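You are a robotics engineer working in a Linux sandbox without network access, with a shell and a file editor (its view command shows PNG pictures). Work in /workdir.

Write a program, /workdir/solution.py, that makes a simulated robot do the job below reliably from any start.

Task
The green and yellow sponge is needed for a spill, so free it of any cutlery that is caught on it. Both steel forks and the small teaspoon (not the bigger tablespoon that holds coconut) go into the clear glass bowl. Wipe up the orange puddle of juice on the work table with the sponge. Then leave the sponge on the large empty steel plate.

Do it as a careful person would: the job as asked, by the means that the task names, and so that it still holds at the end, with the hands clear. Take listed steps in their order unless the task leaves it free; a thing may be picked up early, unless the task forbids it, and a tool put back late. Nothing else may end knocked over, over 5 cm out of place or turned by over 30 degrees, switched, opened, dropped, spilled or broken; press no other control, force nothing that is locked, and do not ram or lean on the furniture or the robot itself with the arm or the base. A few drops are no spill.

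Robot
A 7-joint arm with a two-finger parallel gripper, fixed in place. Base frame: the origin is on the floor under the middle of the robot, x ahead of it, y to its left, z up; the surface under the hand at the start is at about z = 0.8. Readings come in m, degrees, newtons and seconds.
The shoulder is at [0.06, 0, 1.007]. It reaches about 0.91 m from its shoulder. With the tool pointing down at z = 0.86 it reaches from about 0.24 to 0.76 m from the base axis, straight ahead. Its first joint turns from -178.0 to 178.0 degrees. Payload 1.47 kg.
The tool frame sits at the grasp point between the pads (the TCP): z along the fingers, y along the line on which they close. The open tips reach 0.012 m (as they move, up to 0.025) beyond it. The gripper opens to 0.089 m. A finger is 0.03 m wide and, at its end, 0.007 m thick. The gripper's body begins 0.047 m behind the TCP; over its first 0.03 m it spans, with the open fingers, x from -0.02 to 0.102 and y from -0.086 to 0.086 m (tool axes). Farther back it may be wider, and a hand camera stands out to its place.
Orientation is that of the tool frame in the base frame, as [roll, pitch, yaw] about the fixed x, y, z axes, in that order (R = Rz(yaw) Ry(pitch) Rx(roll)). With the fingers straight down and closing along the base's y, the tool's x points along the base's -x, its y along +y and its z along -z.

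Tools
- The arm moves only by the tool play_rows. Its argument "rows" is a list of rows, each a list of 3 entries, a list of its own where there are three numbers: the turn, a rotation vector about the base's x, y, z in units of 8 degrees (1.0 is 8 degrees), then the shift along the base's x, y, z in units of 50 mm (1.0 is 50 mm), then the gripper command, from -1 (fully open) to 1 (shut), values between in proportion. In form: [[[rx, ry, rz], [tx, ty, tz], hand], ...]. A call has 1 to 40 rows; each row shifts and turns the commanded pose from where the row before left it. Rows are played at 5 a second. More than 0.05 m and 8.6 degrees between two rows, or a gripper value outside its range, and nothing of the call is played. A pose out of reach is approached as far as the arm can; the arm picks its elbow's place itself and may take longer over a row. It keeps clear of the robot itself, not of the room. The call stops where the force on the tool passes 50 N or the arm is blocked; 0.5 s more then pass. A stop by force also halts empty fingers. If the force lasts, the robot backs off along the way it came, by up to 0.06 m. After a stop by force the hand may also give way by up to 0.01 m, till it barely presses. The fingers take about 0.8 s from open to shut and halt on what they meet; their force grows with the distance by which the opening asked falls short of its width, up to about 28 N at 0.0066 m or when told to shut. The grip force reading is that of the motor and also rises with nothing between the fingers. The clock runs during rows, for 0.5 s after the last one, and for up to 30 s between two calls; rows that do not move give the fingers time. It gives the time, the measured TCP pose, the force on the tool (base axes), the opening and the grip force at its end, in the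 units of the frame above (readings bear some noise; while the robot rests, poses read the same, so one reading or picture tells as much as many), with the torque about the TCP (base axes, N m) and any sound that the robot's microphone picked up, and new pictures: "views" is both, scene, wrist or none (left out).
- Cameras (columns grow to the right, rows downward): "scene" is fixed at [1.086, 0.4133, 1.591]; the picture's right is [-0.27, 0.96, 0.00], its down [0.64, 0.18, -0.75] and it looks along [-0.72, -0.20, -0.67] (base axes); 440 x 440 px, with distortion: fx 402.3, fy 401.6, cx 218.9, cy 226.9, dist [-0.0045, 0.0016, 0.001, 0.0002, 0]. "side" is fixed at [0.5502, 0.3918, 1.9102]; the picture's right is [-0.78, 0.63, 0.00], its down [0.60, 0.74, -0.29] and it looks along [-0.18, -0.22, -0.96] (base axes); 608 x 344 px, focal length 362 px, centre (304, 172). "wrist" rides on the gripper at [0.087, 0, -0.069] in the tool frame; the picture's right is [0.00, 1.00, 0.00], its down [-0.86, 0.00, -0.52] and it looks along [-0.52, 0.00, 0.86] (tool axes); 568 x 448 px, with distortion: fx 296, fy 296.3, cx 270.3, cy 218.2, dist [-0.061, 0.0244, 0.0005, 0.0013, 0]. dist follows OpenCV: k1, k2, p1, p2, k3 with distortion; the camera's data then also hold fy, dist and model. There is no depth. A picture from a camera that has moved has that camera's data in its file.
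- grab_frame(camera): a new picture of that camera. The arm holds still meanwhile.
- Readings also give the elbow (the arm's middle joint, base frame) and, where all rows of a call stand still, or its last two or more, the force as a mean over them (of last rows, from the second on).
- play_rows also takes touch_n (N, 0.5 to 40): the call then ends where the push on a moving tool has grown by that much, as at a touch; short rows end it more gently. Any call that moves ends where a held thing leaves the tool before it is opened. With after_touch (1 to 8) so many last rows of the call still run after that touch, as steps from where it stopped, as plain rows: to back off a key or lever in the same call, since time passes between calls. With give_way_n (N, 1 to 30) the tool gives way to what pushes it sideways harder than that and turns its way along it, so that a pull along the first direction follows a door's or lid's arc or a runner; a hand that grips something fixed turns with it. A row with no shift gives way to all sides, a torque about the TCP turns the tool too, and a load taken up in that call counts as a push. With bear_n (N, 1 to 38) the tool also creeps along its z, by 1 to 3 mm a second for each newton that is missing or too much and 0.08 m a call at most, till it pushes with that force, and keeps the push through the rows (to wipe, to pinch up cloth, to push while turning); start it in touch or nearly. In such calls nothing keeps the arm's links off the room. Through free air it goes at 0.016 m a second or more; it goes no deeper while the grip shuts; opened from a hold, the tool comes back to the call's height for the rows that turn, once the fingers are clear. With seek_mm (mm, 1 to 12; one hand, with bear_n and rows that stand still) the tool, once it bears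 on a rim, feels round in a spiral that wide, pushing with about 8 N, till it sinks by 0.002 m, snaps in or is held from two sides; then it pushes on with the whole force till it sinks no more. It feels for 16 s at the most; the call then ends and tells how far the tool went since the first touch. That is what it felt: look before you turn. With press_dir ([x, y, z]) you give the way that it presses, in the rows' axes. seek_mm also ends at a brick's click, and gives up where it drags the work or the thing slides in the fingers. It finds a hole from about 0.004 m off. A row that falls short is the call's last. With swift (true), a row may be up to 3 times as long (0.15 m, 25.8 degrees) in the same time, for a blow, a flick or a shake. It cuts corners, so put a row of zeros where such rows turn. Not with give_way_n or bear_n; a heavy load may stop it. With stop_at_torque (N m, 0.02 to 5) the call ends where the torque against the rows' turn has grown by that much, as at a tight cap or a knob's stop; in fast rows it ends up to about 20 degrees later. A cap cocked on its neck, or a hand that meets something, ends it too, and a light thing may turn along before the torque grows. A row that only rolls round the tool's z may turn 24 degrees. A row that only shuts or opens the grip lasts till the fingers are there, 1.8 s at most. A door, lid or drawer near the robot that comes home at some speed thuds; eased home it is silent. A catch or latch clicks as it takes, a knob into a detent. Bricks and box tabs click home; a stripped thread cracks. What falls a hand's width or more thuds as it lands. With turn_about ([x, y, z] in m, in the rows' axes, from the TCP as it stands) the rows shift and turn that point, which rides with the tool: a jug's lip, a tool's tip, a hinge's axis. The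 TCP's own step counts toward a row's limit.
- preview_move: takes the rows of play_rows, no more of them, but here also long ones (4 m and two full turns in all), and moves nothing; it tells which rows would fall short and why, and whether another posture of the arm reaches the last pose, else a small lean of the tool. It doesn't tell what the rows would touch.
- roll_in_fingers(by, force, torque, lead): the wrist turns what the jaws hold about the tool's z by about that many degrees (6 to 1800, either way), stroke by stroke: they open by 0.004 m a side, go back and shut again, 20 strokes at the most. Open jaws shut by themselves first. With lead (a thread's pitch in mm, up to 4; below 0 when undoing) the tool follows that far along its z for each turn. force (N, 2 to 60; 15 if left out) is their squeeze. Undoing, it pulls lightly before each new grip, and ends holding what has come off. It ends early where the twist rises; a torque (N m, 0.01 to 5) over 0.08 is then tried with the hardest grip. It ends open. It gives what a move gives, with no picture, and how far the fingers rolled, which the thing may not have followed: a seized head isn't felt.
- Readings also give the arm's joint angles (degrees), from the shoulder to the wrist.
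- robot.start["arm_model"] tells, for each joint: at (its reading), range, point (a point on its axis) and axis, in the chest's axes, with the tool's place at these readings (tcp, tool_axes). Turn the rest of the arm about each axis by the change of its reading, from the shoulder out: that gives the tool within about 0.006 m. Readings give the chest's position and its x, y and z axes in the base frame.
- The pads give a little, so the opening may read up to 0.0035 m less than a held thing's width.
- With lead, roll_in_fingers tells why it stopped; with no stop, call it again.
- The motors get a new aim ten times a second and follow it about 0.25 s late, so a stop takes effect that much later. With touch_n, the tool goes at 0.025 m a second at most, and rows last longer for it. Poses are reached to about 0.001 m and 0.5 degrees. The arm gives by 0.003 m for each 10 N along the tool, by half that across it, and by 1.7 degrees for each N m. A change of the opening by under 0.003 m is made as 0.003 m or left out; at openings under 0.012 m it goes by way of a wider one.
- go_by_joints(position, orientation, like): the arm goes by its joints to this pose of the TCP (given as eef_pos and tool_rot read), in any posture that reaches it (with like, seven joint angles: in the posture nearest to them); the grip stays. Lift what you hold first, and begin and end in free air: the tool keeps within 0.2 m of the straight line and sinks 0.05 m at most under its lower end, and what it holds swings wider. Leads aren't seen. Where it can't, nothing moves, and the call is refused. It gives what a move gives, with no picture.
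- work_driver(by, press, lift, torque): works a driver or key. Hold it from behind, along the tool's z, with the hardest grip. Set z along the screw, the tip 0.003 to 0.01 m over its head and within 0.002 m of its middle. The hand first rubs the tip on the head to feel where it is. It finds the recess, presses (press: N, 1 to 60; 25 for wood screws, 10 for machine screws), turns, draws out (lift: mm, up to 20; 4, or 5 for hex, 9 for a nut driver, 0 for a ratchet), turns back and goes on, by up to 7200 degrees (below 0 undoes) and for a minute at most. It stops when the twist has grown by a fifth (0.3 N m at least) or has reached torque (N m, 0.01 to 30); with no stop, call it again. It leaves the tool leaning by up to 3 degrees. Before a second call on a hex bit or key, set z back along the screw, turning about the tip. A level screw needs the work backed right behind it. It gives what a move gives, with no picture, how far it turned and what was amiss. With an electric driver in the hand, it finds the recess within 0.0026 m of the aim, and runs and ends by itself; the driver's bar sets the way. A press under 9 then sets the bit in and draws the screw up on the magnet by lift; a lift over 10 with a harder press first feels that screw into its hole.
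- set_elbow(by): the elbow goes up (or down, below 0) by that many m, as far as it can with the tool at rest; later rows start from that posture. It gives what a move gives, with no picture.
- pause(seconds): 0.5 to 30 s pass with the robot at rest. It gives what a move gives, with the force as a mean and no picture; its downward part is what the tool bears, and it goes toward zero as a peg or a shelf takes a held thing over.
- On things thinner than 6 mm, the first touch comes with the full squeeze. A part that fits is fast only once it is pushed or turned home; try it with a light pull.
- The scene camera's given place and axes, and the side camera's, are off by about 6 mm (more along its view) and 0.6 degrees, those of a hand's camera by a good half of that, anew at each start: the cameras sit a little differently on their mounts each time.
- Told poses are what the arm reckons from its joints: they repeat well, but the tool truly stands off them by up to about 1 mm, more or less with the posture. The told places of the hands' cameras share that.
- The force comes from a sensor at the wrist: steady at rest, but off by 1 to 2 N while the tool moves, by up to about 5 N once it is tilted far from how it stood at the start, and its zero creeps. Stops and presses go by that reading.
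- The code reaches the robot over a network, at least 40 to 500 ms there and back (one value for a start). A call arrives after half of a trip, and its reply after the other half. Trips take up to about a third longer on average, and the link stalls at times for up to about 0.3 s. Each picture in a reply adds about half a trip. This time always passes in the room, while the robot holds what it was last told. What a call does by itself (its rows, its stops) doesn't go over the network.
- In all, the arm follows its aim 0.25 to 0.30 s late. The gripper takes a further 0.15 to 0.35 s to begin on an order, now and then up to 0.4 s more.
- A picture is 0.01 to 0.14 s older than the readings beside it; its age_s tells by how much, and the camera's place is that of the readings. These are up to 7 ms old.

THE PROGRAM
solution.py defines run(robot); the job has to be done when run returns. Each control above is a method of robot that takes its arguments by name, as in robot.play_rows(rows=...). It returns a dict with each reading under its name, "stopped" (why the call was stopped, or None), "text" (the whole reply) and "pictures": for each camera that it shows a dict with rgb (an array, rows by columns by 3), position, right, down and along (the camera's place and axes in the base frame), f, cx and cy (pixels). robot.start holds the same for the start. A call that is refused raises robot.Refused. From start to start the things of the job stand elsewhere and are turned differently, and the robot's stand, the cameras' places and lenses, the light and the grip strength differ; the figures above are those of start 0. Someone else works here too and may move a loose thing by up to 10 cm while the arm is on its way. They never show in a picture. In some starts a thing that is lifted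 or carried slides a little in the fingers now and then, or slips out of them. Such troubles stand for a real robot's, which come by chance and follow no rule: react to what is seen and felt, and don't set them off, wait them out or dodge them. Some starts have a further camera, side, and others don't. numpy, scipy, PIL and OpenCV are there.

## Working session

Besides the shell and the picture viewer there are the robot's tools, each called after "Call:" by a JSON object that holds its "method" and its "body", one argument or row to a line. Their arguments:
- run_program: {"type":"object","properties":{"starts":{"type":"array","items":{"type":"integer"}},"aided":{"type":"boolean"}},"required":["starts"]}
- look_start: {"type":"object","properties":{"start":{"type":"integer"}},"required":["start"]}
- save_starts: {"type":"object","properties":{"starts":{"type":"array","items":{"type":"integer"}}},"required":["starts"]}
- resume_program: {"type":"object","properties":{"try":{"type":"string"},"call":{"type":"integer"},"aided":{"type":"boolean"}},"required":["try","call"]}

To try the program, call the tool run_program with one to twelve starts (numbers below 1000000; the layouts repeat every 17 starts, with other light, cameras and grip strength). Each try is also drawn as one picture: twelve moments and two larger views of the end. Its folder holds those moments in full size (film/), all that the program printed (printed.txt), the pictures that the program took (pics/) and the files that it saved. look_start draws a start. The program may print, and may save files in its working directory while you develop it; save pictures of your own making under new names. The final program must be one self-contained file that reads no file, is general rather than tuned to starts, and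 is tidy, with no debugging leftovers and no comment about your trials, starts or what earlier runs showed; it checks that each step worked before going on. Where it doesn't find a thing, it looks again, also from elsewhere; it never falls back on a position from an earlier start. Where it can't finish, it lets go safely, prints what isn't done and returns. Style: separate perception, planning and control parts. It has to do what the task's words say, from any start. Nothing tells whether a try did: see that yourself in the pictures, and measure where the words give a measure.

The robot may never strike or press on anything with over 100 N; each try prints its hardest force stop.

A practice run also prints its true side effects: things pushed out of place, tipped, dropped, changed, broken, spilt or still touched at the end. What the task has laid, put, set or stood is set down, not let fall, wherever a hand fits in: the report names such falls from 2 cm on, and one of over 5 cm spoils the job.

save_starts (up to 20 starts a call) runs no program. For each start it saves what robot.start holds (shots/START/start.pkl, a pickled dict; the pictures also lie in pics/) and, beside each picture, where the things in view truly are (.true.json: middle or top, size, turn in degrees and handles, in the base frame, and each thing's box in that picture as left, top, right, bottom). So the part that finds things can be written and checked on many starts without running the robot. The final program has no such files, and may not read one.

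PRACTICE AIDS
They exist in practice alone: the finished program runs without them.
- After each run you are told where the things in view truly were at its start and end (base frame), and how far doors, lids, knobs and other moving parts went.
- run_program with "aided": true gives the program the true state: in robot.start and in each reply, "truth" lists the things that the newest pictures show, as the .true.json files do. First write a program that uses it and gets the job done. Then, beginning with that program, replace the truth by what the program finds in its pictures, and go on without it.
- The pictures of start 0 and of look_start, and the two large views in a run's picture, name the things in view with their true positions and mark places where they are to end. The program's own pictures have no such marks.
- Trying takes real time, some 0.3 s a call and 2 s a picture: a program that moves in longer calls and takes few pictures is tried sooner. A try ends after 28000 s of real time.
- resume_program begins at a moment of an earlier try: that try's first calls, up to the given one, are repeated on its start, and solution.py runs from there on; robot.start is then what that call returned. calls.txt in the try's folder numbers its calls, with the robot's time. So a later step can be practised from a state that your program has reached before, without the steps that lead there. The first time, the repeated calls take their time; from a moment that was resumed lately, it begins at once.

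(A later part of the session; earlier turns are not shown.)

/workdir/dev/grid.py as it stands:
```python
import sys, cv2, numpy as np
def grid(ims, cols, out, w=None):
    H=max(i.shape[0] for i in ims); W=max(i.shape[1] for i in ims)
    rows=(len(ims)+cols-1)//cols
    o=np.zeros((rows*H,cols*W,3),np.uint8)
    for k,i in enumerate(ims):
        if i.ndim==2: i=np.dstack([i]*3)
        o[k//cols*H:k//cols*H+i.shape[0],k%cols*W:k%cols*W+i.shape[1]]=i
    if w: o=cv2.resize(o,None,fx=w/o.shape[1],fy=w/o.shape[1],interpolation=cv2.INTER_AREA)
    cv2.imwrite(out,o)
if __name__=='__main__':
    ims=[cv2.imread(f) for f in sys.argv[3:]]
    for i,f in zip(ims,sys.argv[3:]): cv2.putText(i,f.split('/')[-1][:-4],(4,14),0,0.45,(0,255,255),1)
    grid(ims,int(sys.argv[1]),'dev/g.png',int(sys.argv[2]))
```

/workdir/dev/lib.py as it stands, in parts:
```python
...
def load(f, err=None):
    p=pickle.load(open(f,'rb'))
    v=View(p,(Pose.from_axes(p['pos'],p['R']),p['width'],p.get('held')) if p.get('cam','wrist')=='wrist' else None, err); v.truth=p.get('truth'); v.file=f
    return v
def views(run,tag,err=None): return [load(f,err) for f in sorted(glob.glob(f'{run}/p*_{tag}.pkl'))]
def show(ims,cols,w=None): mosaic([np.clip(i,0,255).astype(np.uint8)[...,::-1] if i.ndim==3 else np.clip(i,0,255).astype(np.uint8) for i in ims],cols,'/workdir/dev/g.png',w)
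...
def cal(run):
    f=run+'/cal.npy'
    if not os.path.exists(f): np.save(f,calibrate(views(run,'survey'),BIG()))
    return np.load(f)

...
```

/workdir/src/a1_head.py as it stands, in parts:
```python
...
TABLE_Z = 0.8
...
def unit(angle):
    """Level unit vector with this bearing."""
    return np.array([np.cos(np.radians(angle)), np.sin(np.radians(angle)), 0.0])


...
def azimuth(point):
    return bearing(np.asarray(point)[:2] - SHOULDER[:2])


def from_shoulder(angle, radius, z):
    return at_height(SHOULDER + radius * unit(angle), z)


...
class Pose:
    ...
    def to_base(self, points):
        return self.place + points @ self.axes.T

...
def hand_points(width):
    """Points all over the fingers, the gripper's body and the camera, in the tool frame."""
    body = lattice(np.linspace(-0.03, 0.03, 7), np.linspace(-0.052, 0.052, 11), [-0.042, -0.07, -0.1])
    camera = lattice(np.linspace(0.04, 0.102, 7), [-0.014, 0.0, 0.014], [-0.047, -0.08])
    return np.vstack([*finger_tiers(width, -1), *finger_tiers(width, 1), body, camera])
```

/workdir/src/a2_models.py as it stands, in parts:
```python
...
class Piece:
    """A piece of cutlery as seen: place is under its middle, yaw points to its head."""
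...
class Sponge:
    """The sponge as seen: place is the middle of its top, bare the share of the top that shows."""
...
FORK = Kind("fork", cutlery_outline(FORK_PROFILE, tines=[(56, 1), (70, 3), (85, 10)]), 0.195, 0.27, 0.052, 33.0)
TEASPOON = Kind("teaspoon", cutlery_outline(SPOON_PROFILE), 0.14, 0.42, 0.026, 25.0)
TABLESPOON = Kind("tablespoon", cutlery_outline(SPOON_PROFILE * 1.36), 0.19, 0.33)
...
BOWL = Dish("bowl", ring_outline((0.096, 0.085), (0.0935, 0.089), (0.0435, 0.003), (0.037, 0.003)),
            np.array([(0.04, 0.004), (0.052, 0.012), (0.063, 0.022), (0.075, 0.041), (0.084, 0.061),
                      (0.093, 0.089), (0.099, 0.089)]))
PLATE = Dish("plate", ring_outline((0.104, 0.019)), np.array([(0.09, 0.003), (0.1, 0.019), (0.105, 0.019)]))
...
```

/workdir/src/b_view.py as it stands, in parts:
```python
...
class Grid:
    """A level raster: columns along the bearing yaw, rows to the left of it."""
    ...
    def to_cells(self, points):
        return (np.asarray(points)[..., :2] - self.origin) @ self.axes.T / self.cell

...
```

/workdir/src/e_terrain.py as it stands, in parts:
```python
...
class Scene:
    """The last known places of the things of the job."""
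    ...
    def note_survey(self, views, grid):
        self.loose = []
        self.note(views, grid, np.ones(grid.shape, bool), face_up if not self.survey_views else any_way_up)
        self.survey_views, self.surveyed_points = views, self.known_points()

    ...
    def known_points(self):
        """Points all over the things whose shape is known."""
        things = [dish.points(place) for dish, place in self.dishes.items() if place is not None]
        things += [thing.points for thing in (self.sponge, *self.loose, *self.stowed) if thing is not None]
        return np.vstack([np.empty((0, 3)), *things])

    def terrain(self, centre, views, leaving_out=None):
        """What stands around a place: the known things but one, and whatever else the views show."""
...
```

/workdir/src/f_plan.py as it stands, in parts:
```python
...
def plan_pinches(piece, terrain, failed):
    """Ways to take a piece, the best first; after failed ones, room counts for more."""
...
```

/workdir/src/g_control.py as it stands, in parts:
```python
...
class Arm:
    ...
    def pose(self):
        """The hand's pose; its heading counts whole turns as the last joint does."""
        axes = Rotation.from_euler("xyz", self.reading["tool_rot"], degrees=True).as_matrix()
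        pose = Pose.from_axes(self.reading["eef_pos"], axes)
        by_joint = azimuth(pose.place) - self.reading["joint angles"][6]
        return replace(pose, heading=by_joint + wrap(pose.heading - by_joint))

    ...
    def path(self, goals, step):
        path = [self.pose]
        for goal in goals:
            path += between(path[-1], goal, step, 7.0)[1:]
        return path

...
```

Call:
{"method": "run_program", "body": {
  "starts": [1,8],
  "aided": true
}}

```text
start 1: the program ran to its end; ended at 298 s after 144 calls; force stops 0; side effects: none; picture: runs/008_start1/film.png
truly, at the start (base frame, m): fork middle [0.364, 0.333, 0.838], turned -45.0 degrees; glass mixing bowl middle [0.663, 0.007, 0.844], turned 34.0 degrees; teaspoon middle [0.34, 0.303, 0.838], turned -45.0 degrees; fork middle [0.592, 0.535, 0.811], turned -119.0 degrees; sponge middle [0.347, 0.318, 0.816]; draining plate middle [0.338, 0.564, 0.809], turned -126.0 degrees; kitchen scale tare button middle [0.114, 0.758, 0.819], slid to -0.0 (shut 0.0, open 0.002); pulse button middle [0.43, 0.758, 0.874], slid to -0.0 (shut 0.0, open 0.004); speed dial middle [0.389, 0.792, 0.868], turned to 0.0 degrees (shut 0.0, open 135.0)
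truly, at the end (base frame, m): fork middle [0.703, 0.005, 0.859], turned -180.0 degrees; glass mixing bowl middle [0.663, 0.007, 0.844], turned 34.0 degrees; teaspoon middle [0.647, -0.006, 0.834], turned 64.0 degrees; fork middle [0.662, -0.028, 0.866], turned 118.0 degrees; sponge middle [0.336, 0.562, 0.82]; draining plate middle [0.338, 0.564, 0.809], turned -126.0 degrees; lid latch middle [0.614, 0.451, 0.904], slid to 0.0 (shut 0.0, open 0.009); pulse button middle [0.43, 0.758, 0.874], slid to -0.0 (shut 0.0, open 0.004); speed dial middle [0.389, 0.792, 0.868], turned to 0.0 degrees (shut 0.0, open 135.0); grinder jar lid middle [0.53, 0.672, 0.823], turned -45.0 degrees; kitchen scale tare button middle [0.114, 0.758, 0.819], slid to -0.0 (shut 0.0, open 0.002); drive coupler middle [0.473, 0.856, 0.954], turned to -0.0 degrees (shut 0.0, open 360.0); grinder jar middle [0.665, 0.399, 0.856], turned -45.0 degrees; mixer grinder middle [0.472, 0.855, 0.876], turned -45.0 degrees; jar spindle middle [0.681, 0.383, 0.831], turned to -0.0 degrees (shut 0.0, open 360.0)
truly, parts that move: kitchen scale tare button slides from 0 (shut) to 2 (open) mm: -0 at the start, -0 to -0 on the way, -0 at the end; pulse button slides from 0 (shut) to 4 (open) mm: -0 at the start, -0 to -0 on the way, -0 at the end; speed dial turns from 0 (shut) to 135 (open) degrees: 0 at the start, 0 to 0 on the way, 0 at the end; lid latch slides from 0 (shut) to 9 (open) mm: 0 at the start, 0 to 0 on the way, 0 at the end; drive coupler turns from 0 (shut) to 360 (open) degrees: -0 at the start, -0 to -0 on the way, -0 at the end; jar spindle turns from 0 (shut) to 360 (open) degrees: -0 at the start, -0 to -0 on the way, -0 at the end

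start 8: the program ran to its end; ended at 333 s after 152 calls; force stops 0; side effects: none; picture: runs/008_start8/film.png
truly, at the start (base frame, m): fork middle [0.393, -0.023, 0.838], turned -90.0 degrees; glass mixing bowl middle [0.322, -0.306, 0.844], turned -19.0 degrees; teaspoon middle [0.355, -0.026, 0.838], turned -90.0 degrees; fork middle [0.696, -0.027, 0.811], turned 160.0 degrees; sponge middle [0.37, -0.02, 0.816]; draining plate middle [0.543, 0.276, 0.809], turned 164.0 degrees; lid latch middle [0.653, -0.115, 0.904], slid to 0.0 (shut 0.0, open 0.009); grinder jar middle [0.652, -0.188, 0.856], turned -90.0 degrees; jar spindle middle [0.652, -0.211, 0.831], turned to -0.0 degrees (shut 0.0, open 360.0)
truly, at the end (base frame, m): fork middle [0.34, -0.343, 0.859], turned 126.0 degrees; glass mixing bowl middle [0.322, -0.306, 0.844], turned -19.0 degrees; teaspoon middle [0.318, -0.29, 0.835], turned -32.0 degrees; fork middle [0.352, -0.315, 0.87], turned -46.0 degrees; sponge middle [0.539, 0.274, 0.82]; draining plate middle [0.543, 0.276, 0.809], turned 164.0 degrees; kitchen scale tare button middle [0.517, 0.455, 0.819], slid to -0.0 (shut 0.0, open 0.002); pulse button middle [0.74, 0.231, 0.874], slid to -0.0 (shut 0.0, open 0.004); speed dial middle [0.735, 0.285, 0.868], turned to 0.0 degrees (shut 0.0, open 135.0); grinder jar lid middle [0.75, 0.1, 0.823], turned -90.0 degrees; kitchen scale middle [0.6, 0.515, 0.809], turned -87.0 degrees; drive coupler middle [0.84, 0.27, 0.954], turned to -0.0 degrees (shut 0.0, open 360.0); mixer grinder middle [0.838, 0.27, 0.876], turned -90.0 degrees; lid latch middle [0.653, -0.115, 0.904], slid to 0.0 (shut 0.0, open 0.009)
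truly, parts that move: lid latch slides from 0 (shut) to 9 (open) mm: 0 at the start, 0 to 0 on the way, 0 at the end; jar spindle turns from 0 (shut) to 360 (open) degrees: -0 at the start, -0 to -0 on the way, -0 at the end; kitchen scale tare button slides from 0 (shut) to 2 (open) mm: -0 at the start, -0 to -0 on the way, -0 at the end; speed dial turns from 0 (shut) to 135 (open) degrees: 0 at the start, 0 to 0 on the way, 0 at the end; drive coupler turns from 0 (shut) to 360 (open) degrees: -0 at the start, -0 to -0 on the way, -0 at the end; pulse button slides from 0 (shut) to 4 (open) mm: -0 at the start, -0 to -0 on the way, -0 at the end
setback t=242 pic29: the sponge has been moved
```

```bash
cd /workdir; cut -c1-210 runs/008_start8/log.txt | grep -v '   pic' | sed 's/ F\[[^]]*\]//' | tail -75
```

```text
  25.1 find_puddle arr(1016) 
  25.1 note  [[0.321, -0.306, 0.8] [0.542, 0.276, 0.8]] [teaspoon(0.83 [0.355, -0.026, 0.828] -90 o0) fork(0.62 [0.393, -0.023, 0.828] -90 o0) fork(0.62 [0.695, -0.027, 0.8] 160 o0)] [tablespoon(0.51 [0.62, -0.
  57.5 grip  Pose([0.203, -0.352, 1.17] h-68 p31 r0) w0.0264 g0.1
  62.6 first_in_reach Pinch(along=-0.015, turn=180, pitch=0, roll=12) 
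  67.7 follow fork(0.61 [0.393, -0.022, 0.828] -89 o0) 
  73.2 feel_down False Pose([0.4, -0.007, 0.873] h91 p0 r12) w0.0264 g0.0 goal z 0.873
  73.2 follow fork(0.51 [0.394, -0.021, 0.828] -90 o0) 
  78.9 feel_down True Pose([0.398, -0.006, 0.852] h91 p0 r12) w0.0264 g0.1 goal z 0.825
  81.5 grip  Pose([0.398, -0.006, 0.855] h91 p0 r12) w0.0088 g28.1
  84.6 first_in_reach Pose([0.336, -0.343, 0.879] h-50 p33 r0) 
  91.1 dish_shift [0.002, -0.002, 0.0] 
  91.1 go_over Pose([0.338, -0.345, 0.879] h-50 p33 r0) 
  96.6 feel_down False Pose([0.338, -0.345, 0.899] h-49 p33 r0) w0.0088 g27.6 goal z 0.899
  99.0 feel_down True Pose([0.338, -0.346, 0.886] h-50 p33 r0) w0.0088 g28.3 goal z 0.864
  99.0 dish_shift [0.0, 0.0, 0.0] 
 101.0 grip  Pose([0.338, -0.346, 0.886] h-50 p33 r0) w0.0224 g0.1
 105.4 find_in_bowl fork(0.31 [0.341, -0.342, 0.852] 126 o1) 
 108.9 grip  Pose([0.259, -0.233, 1.036] h-50 p31 r-0) w0.0264 g0.0
 113.6 first_in_reach Pinch(along=-0.015, turn=180, pitch=0, roll=0) 
 117.9 follow teaspoon(0.89 [0.354, -0.028, 0.828] -88 o0) 
 123.3 feel_down False Pose([0.353, -0.012, 0.869] h91 p-0 r-0) w0.0264 g0.2 goal z 0.869
 123.3 follow teaspoon(0.80 [0.354, -0.029, 0.828] -90 o0) 
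 127.4 feel_down True Pose([0.354, -0.014, 0.857] h91 p-0 r-0) w0.0264 g0.1 goal z 0.820
 129.9 grip  Pose([0.354, -0.014, 0.86] h91 p-0 r-0) w0.0076 g28.2
 133.1 first_in_reach Pose([0.315, -0.289, 0.863] h-209 p17 r0) 
 144.6 dish_shift [-0.002, 0.002, 0.0] 
 144.6 go_over Pose([0.313, -0.287, 0.863] h-209 p17 r0) 
 150.6 feel_down False Pose([0.314, -0.287, 0.883] h-210 p17 r0) w0.0076 g28.3 goal z 0.883
 154.0 feel_down True Pose([0.313, -0.286, 0.859] h-209 p17 r0) w0.0076 g28.0 goal z 0.848
 154.0 dish_shift [0.0, 0.0, 0.0] 
 155.8 grip  Pose([0.313, -0.286, 0.859] h-209 p17 r0) w0.0224 g0.0
 164.8 find_in_bowl teaspoon(0.80 [0.318, -0.289, 0.826] -33 o1) 
 167.5 grip  Pose([0.258, -0.231, 1.036] h-49 p31 r-0) w0.0264 g0.0
 171.3 first_in_reach Pinch(along=-0.03, turn=0, pitch=0, roll=0) 
 180.1 follow fork(0.92 [0.696, -0.027, 0.8] 160 o0) 
 185.4 feel_down False Pose([0.724, -0.037, 0.842] h159 p0 r-0) w0.0264 g0.1 goal z 0.841
 185.4 follow fork(0.59 [0.696, -0.027, 0.8] 160 o0) 
 190.0 feel_down True Pose([0.725, -0.038, 0.826] h160 p-0 r-0) w0.0264 g0.2 goal z 0.820
 192.6 grip  Pose([0.725, -0.037, 0.827] h160 p-0 r-0) w0.0096 g28.1
 196.2 first_in_reach Pose([0.334, -0.284, 0.873] h-50 p25 r0) 
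 206.7 dish_shift [0.002, -0.002, 0.0] 
 206.7 go_over Pose([0.336, -0.286, 0.873] h-50 p25 r0) 
 212.8 feel_down False Pose([0.336, -0.286, 0.892] h-49 p25 r-0) w0.0096 g27.7 goal z 0.893
 216.1 feel_down True Pose([0.336, -0.287, 0.874] h-50 p25 r0) w0.0096 g27.5 goal z 0.858
 216.1 dish_shift [0.0, 0.0, 0.0] 
 217.9 grip  Pose([0.336, -0.287, 0.874] h-50 p25 r0) w0.0224 g0.1
 222.4 find_in_bowl None 
 232.8 find_sponge Sponge([0.368, -0.046, 0.832] 90 0.84) 
 232.8 note  [[0.322, -0.306, 0.8] [0.542, 0.276, 0.8]] [] [tablespoon(inf [0.62, -0.396, 0.8] 80 o0)] [0.351, 0.15, 0.8]
 242.4 find_sponge Sponge([0.369, -0.022, 0.832] 92 1.00) 
 242.4 SETBACK the sponge has been moved Pose([0.306, -0.124, 1.036] h52 p31 r-0) w0.0224 g0.1
 244.4 grip  Pose([0.306, -0.124, 1.036] h52 p31 r-0) w0.0372 g0.0
 256.1 find_sponge Sponge([0.368, -0.021, 0.832] 92 1.00) 
 256.1 note  [[0.322, -0.306, 0.8] [0.542, 0.276, 0.8]] [] [tablespoon(inf [0.62, -0.396, 0.8] 80 o0)] [0.351, 0.15, 0.8]
 259.6 find_sponge Sponge([0.369, -0.021, 0.832] 92 1.00) 
 259.6 first_in_reach [180 0.000] 
 262.5 grip  Pose([0.313, -0.103, 1.036] h56 p31 r0) w0.0888 g0.0
 270.4 find_sponge Sponge([0.369, -0.023, 0.832] 92 1.00) 
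 274.1 feel_down False Pose([0.368, -0.022, 0.834] h-88 p-0 r0) w0.0888 g0.0 goal z 0.834
 274.1 find_sponge Sponge([0.368, -0.027, 0.832] 90 0.94) 
 276.6 grip  Pose([0.37, -0.023, 0.836] h-88 p-0 r0) w0.0472 g7.4
 287.0 find_puddle arr(4255) 
 287.0 plan_wipe [Pose([0.383, 0.097, 0.838] h102 p0 r0) Pose([0.358, 0.209, 0.838] h102 p0 r0) Pose([0.339, 0.205, 0.838] h102 p0 r0) Pose([0.363, 0.093, 0.838] h102 p0 r0) Pose([0.343, 0.089, 0.838] h102 p0 r
 295.2 feel_down True Pose([0.382, 0.097, 0.839] h102 p0 r0) w0.0467 g5.8 goal z 0.826
 309.1 rub  Pose([0.318, 0.198, 0.834] h102 p-0 r0) w0.0472 g7.7
 314.2 juice_left arr(0) 
 314.2 first_in_reach Pose([0.537, 0.275, 0.84] h30 p0 r0) 
 319.7 dish_shift [0.004, 0.0, 0.0] 
 319.7 go_over Pose([0.541, 0.275, 0.84] h30 p0 r0) 
 326.0 feel_down True Pose([0.54, 0.275, 0.844] h30 p-0 r-0) w0.0467 g6.6 goal z 0.825
 326.0 dish_shift [-0.002, 0.0, 0.0] 
 328.0 grip  Pose([0.54, 0.275, 0.844] h30 p-0 r-0) w0.0800 g0.2
 333.1 find_sponge Sponge([0.539, 0.274, 0.832] 30 1.00) 
 333.1 note  [[0.322, -0.306, 0.8] [0.541, 0.274, 0.8]] [] [tablespoon(inf [0.62, -0.396, 0.8] 80 o0)] [0.351, 0.15, 0.8]
 333.1 END cpu 68.590341566
```

View /workdir/runs/008_start8/film.png

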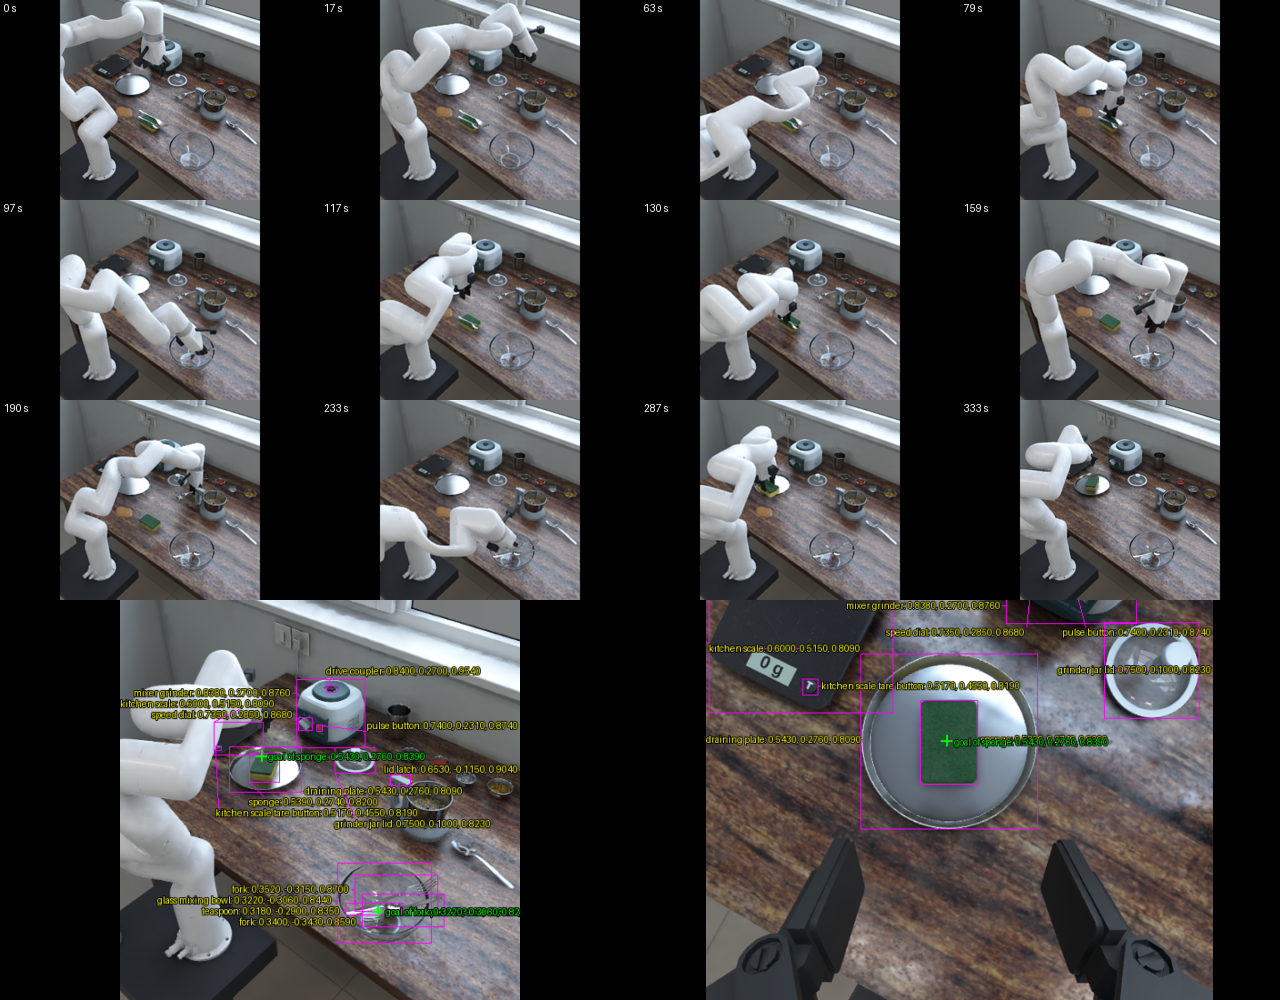

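```bash
cd /workdir; grep -E 'first_in|SETB|find_in|juice|unreach|follow|True' runs/008_start1/log.txt | cut -c1-150 | sed 's/ F\[[^]]*\]//'; python3 - <<'E'
exec(open('dev/lib.py').read())
ims=[]
for run in('runs/008_start1','runs/008_start8'):
    ims+=[v.rgb for v in views(run,'checkbowl',cal(run))]+[v.rgb for v in views(run,'wipejuice',cal(run))][:2]
show(ims,5,2000)
E
```

```text
  58.0 first_in_reach Pinch(along=-0.015, turn=180, pitch=0, roll=12) 
  65.6    pic 10 follow fork[0.364, 0.333, 0.838] teas[0.34, 0.303, 0.838] spon[0.347, 0.318, 0.816]
  65.6 follow fork(0.65 [0.361, 0.336, 0.828] -44 o0) 
  71.0    pic 11 follow fork[0.364, 0.333, 0.838] teas[0.34, 0.303, 0.838] spon[0.347, 0.318, 0.816]
  71.0 follow fork(0.57 [0.361, 0.336, 0.828] -44 o0) 
  76.6 feel_down True Pose([0.353, 0.348, 0.852] h136 p0 r12) w0.0263 g0.1 goal z 0.825
  83.1 first_in_reach Pose([0.701, 0.008, 0.877] h1 p33 r0) 
  97.2 feel_down True Pose([0.704, 0.01, 0.889] h1 p33 r0) w0.0092 g28.1 goal z 0.862
 103.2 find_in_bowl None 
 125.7 first_in_reach Pinch(along=-0.015, turn=180, pitch=0, roll=0) 
 132.2    pic 18 follow teas[0.339, 0.301, 0.838] spon[0.346, 0.317, 0.816]
 132.2 follow teaspoon(0.88 [0.338, 0.302, 0.828] -44 o0) 
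 137.5    pic 19 follow teas[0.339, 0.301, 0.838] spon[0.346, 0.317, 0.816]
 137.5 follow teaspoon(0.72 [0.338, 0.302, 0.828] -44 o0) 
 141.5 feel_down True Pose([0.328, 0.313, 0.856] h136 p0 r0) w0.0263 g0.0 goal z 0.820
 147.3 first_in_reach Pose([0.634, 0.004, 0.868] h-119 p17 r0) 
 167.0 feel_down True Pose([0.632, 0.0, 0.868] h-119 p17 r0) w0.0070 g27.7 goal z 0.853
 176.6 find_in_bowl teaspoon(0.75 [0.642, 0.003, 0.826] 57 o1) 
 183.7 first_in_reach Pinch(along=0.0, turn=180, pitch=12, roll=0) 
 188.4    pic 24 follow fork[0.592, 0.535, 0.811]
 188.4 follow fork(0.86 [0.593, 0.537, 0.8] -119 o0) 
 193.8    pic 25 follow fork[0.592, 0.535, 0.811]
 193.8 follow fork(0.75 [0.592, 0.534, 0.8] -119 o0) 
 198.6 feel_down True Pose([0.591, 0.53, 0.828] h61 p12 r0) w0.0259 g0.0 goal z 0.823
 204.7 first_in_reach Pose([0.647, -0.02, 0.881] h-60 p37 r0) 
 219.3 feel_down True Pose([0.651, -0.017, 0.883] h-60 p37 r0) w0.0081 g28.1 goal z 0.866
 227.3 find_in_bowl fork(0.39 [0.665, -0.029, 0.852] 117 o1) 
 232.8 first_in_reach [0 0.000] 
 252.8    pic 32 wipejuice spon[0.251, 0.381, 0.996]
 260.9 feel_down True Pose([0.269, 0.411, 0.838] h146 p0 r-0) w0.0474 g6.0 goal z 0.826
 279.6    pic 33 wipejuice spon[0.251, 0.381, 0.997]
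 279.6 juice_left arr(0) 
 279.6 first_in_reach Pose([0.335, 0.56, 0.839] h64 p0 r0) 
 291.1 feel_down True Pose([0.339, 0.566, 0.843] h64 p-0 r-0) w0.0474 g6.0 goal z 0.824
```

View /workdir/dev/g.png

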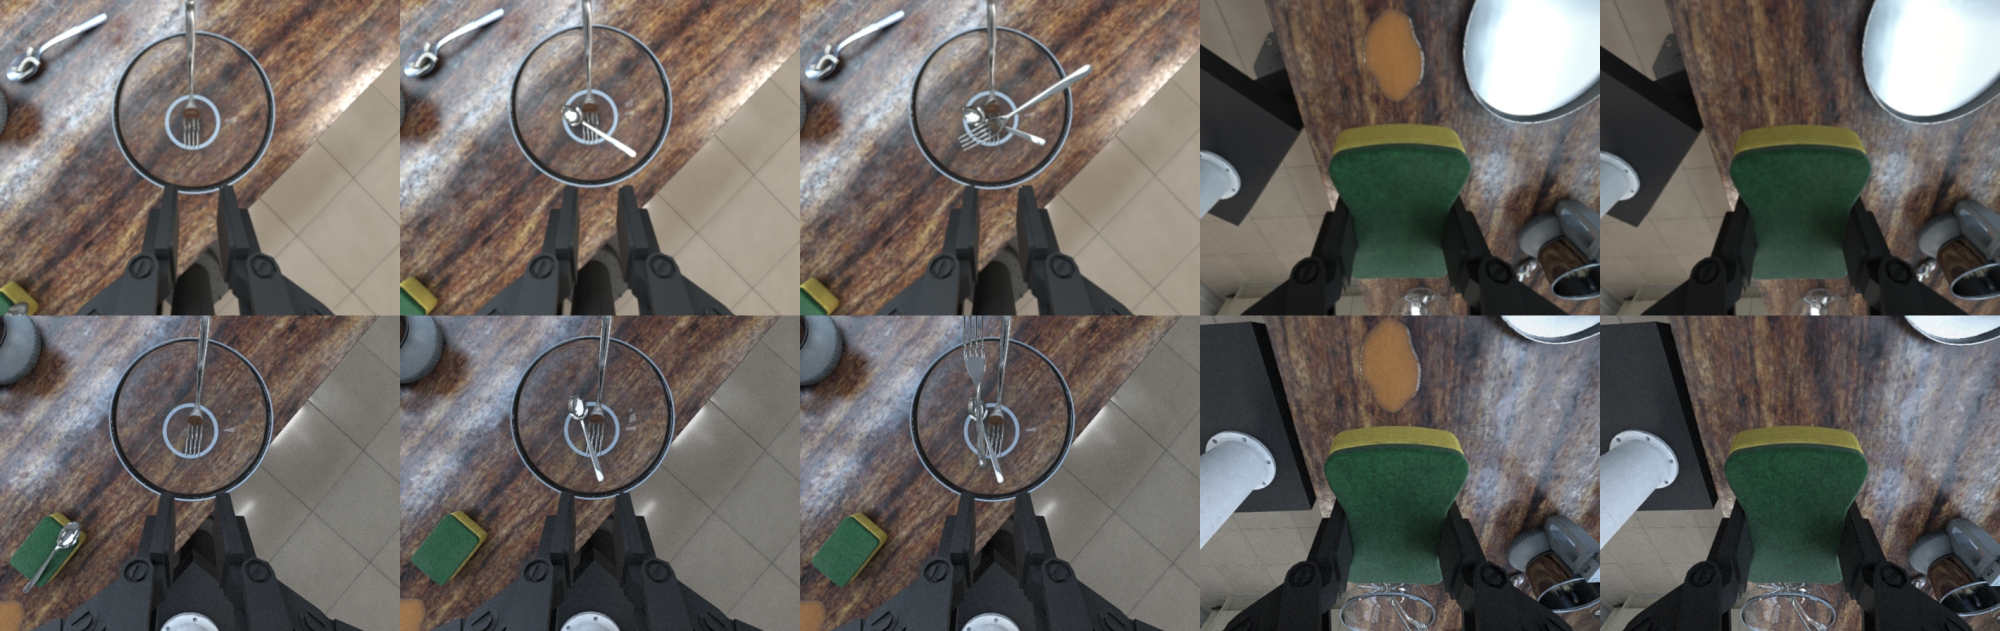

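```bash
cd /workdir; head -c 600 runs/008_start8/calls.txt; cat >> dev/lib.py <<'E'
def scene_of(run):
    f=run+'/scene.pk'; vs=views(run,'survey',cal(run))[:8]; S=Scene()
    if os.path.exists(f):
        d=pickle.load(open(f,'rb')); K={k.name:k for k in(FORK,TEASPOON,TABLESPOON)}
        S.dishes={BOWL:d['b'],PLATE:d['p']}; S.sponge=Sponge(*d['s']); S.puddle=d['w']; S.loose=[Piece(K[n],K[n].outline,p,y,s) for n,p,y,s in d['l']]
        S.survey_views,S.surveyed_points=vs,S.known_points(); return S
    m=np.mean([azimuth(v.tool[0].place) for v in vs])+4.4
    S.note_survey(vs,Grid(from_shoulder(m,0.48,TABLE_Z),(0.9,1.6),0.002,m))
    pickle.dump(dict(b=S.dishes[BOWL],p=S.dishes[PLATE],s=(S.sponge.place,S.sponge.yaw,S.sponge.bare),w=S.puddle,l=[(p.kind.name,p.place,p.yaw,p.score) for p in S.loose]),open(f,'wb'))
    return S
def tmap(T,poses=(),w=0.026,k=2.5):
    im=cv2.resize(cv2.applyColorMap(np.clip((T.heights-0.8)/0.18*255,0,255).astype(np.uint8),cv2.COLORMAP_TURBO)[...,::-1].copy(),None,fx=k,fy=k,interpolation=0)
    for p in poses:
        for c in T.grid.to_cells(p.to_base(hand_points(w))): im[int(c[1]*k+1),int(c[0]*k+1)]=255
    return im.astype(np.float32)
E
cat > dev/t14.py <<'E'
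exec(open('dev/lib.py').read())
ims=[]
for run in sys.argv[1:]:
    S=scene_of(run)
    for v in views(run,'pickup',cal(run)):
        aim=v.place+0.06*unit(v.tool[0].heading)
        if not S.loose: break
        p=max(S.loose,key=lambda p:(p.place[2],p.kind.length))
        T=S.terrain(p.place,[*S.survey_views,v],p); r=plan_pinches(p,T,[]); print(run[-7:],r[0]); ims.append(tmap(T,[r[0].pose(p)])); S.loose.remove(p)
show(ims,3)
E
python3 dev/t14.py runs/008_start1 runs/008_start8
```

```text
1 2.5 s play_rows
2 6.1 s go_by_joints
3 6.2 s grab_frame
4 8.3 s play_rows
5 8.5 s grab_frame
6 11.2 s play_rows
7 11.3 s grab_frame
8 14.0 s play_rows
9 14.2 s grab_frame
10 16.9 s play_rows
11 17.1 s grab_frame
12 19.8 s play_rows
13 19.9 s grab_frame
14 22.8 s play_rows
15 23.0 s grab_frame
16 25.1 s play_rows
17 25.2 s grab_frame
18 57.5 s play_rows
19 62.6 s play_rows
20 62.7 s grab_frame
21 63.7 s preview_move
22 66.4 s play_rows
23 67.7 s play_rows
24 67.8 s grab_frame
25 69.1 s play_rows
26 73.2 s play_rows
27 73.3 s grab_frame
28 74.4 s play_rows
29 78.9 s play_rows
30 79.8 s play_ro_start1 Pinch(along=-0.015, turn=180, pitch=0, roll=12)
_start1 Pinch(along=-0.015, turn=180, pitch=0, roll=0)
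_start1 Pinch(along=0.0, turn=180, pitch=12, roll=0)
_start8 Pinch(along=-0.015, turn=180, pitch=0, roll=12)
_start8 Pinch(along=-0.015, turn=180, pitch=0, roll=0)
_start8 Pinch(along=-0.03, turn=0, pitch=0, roll=0)
```

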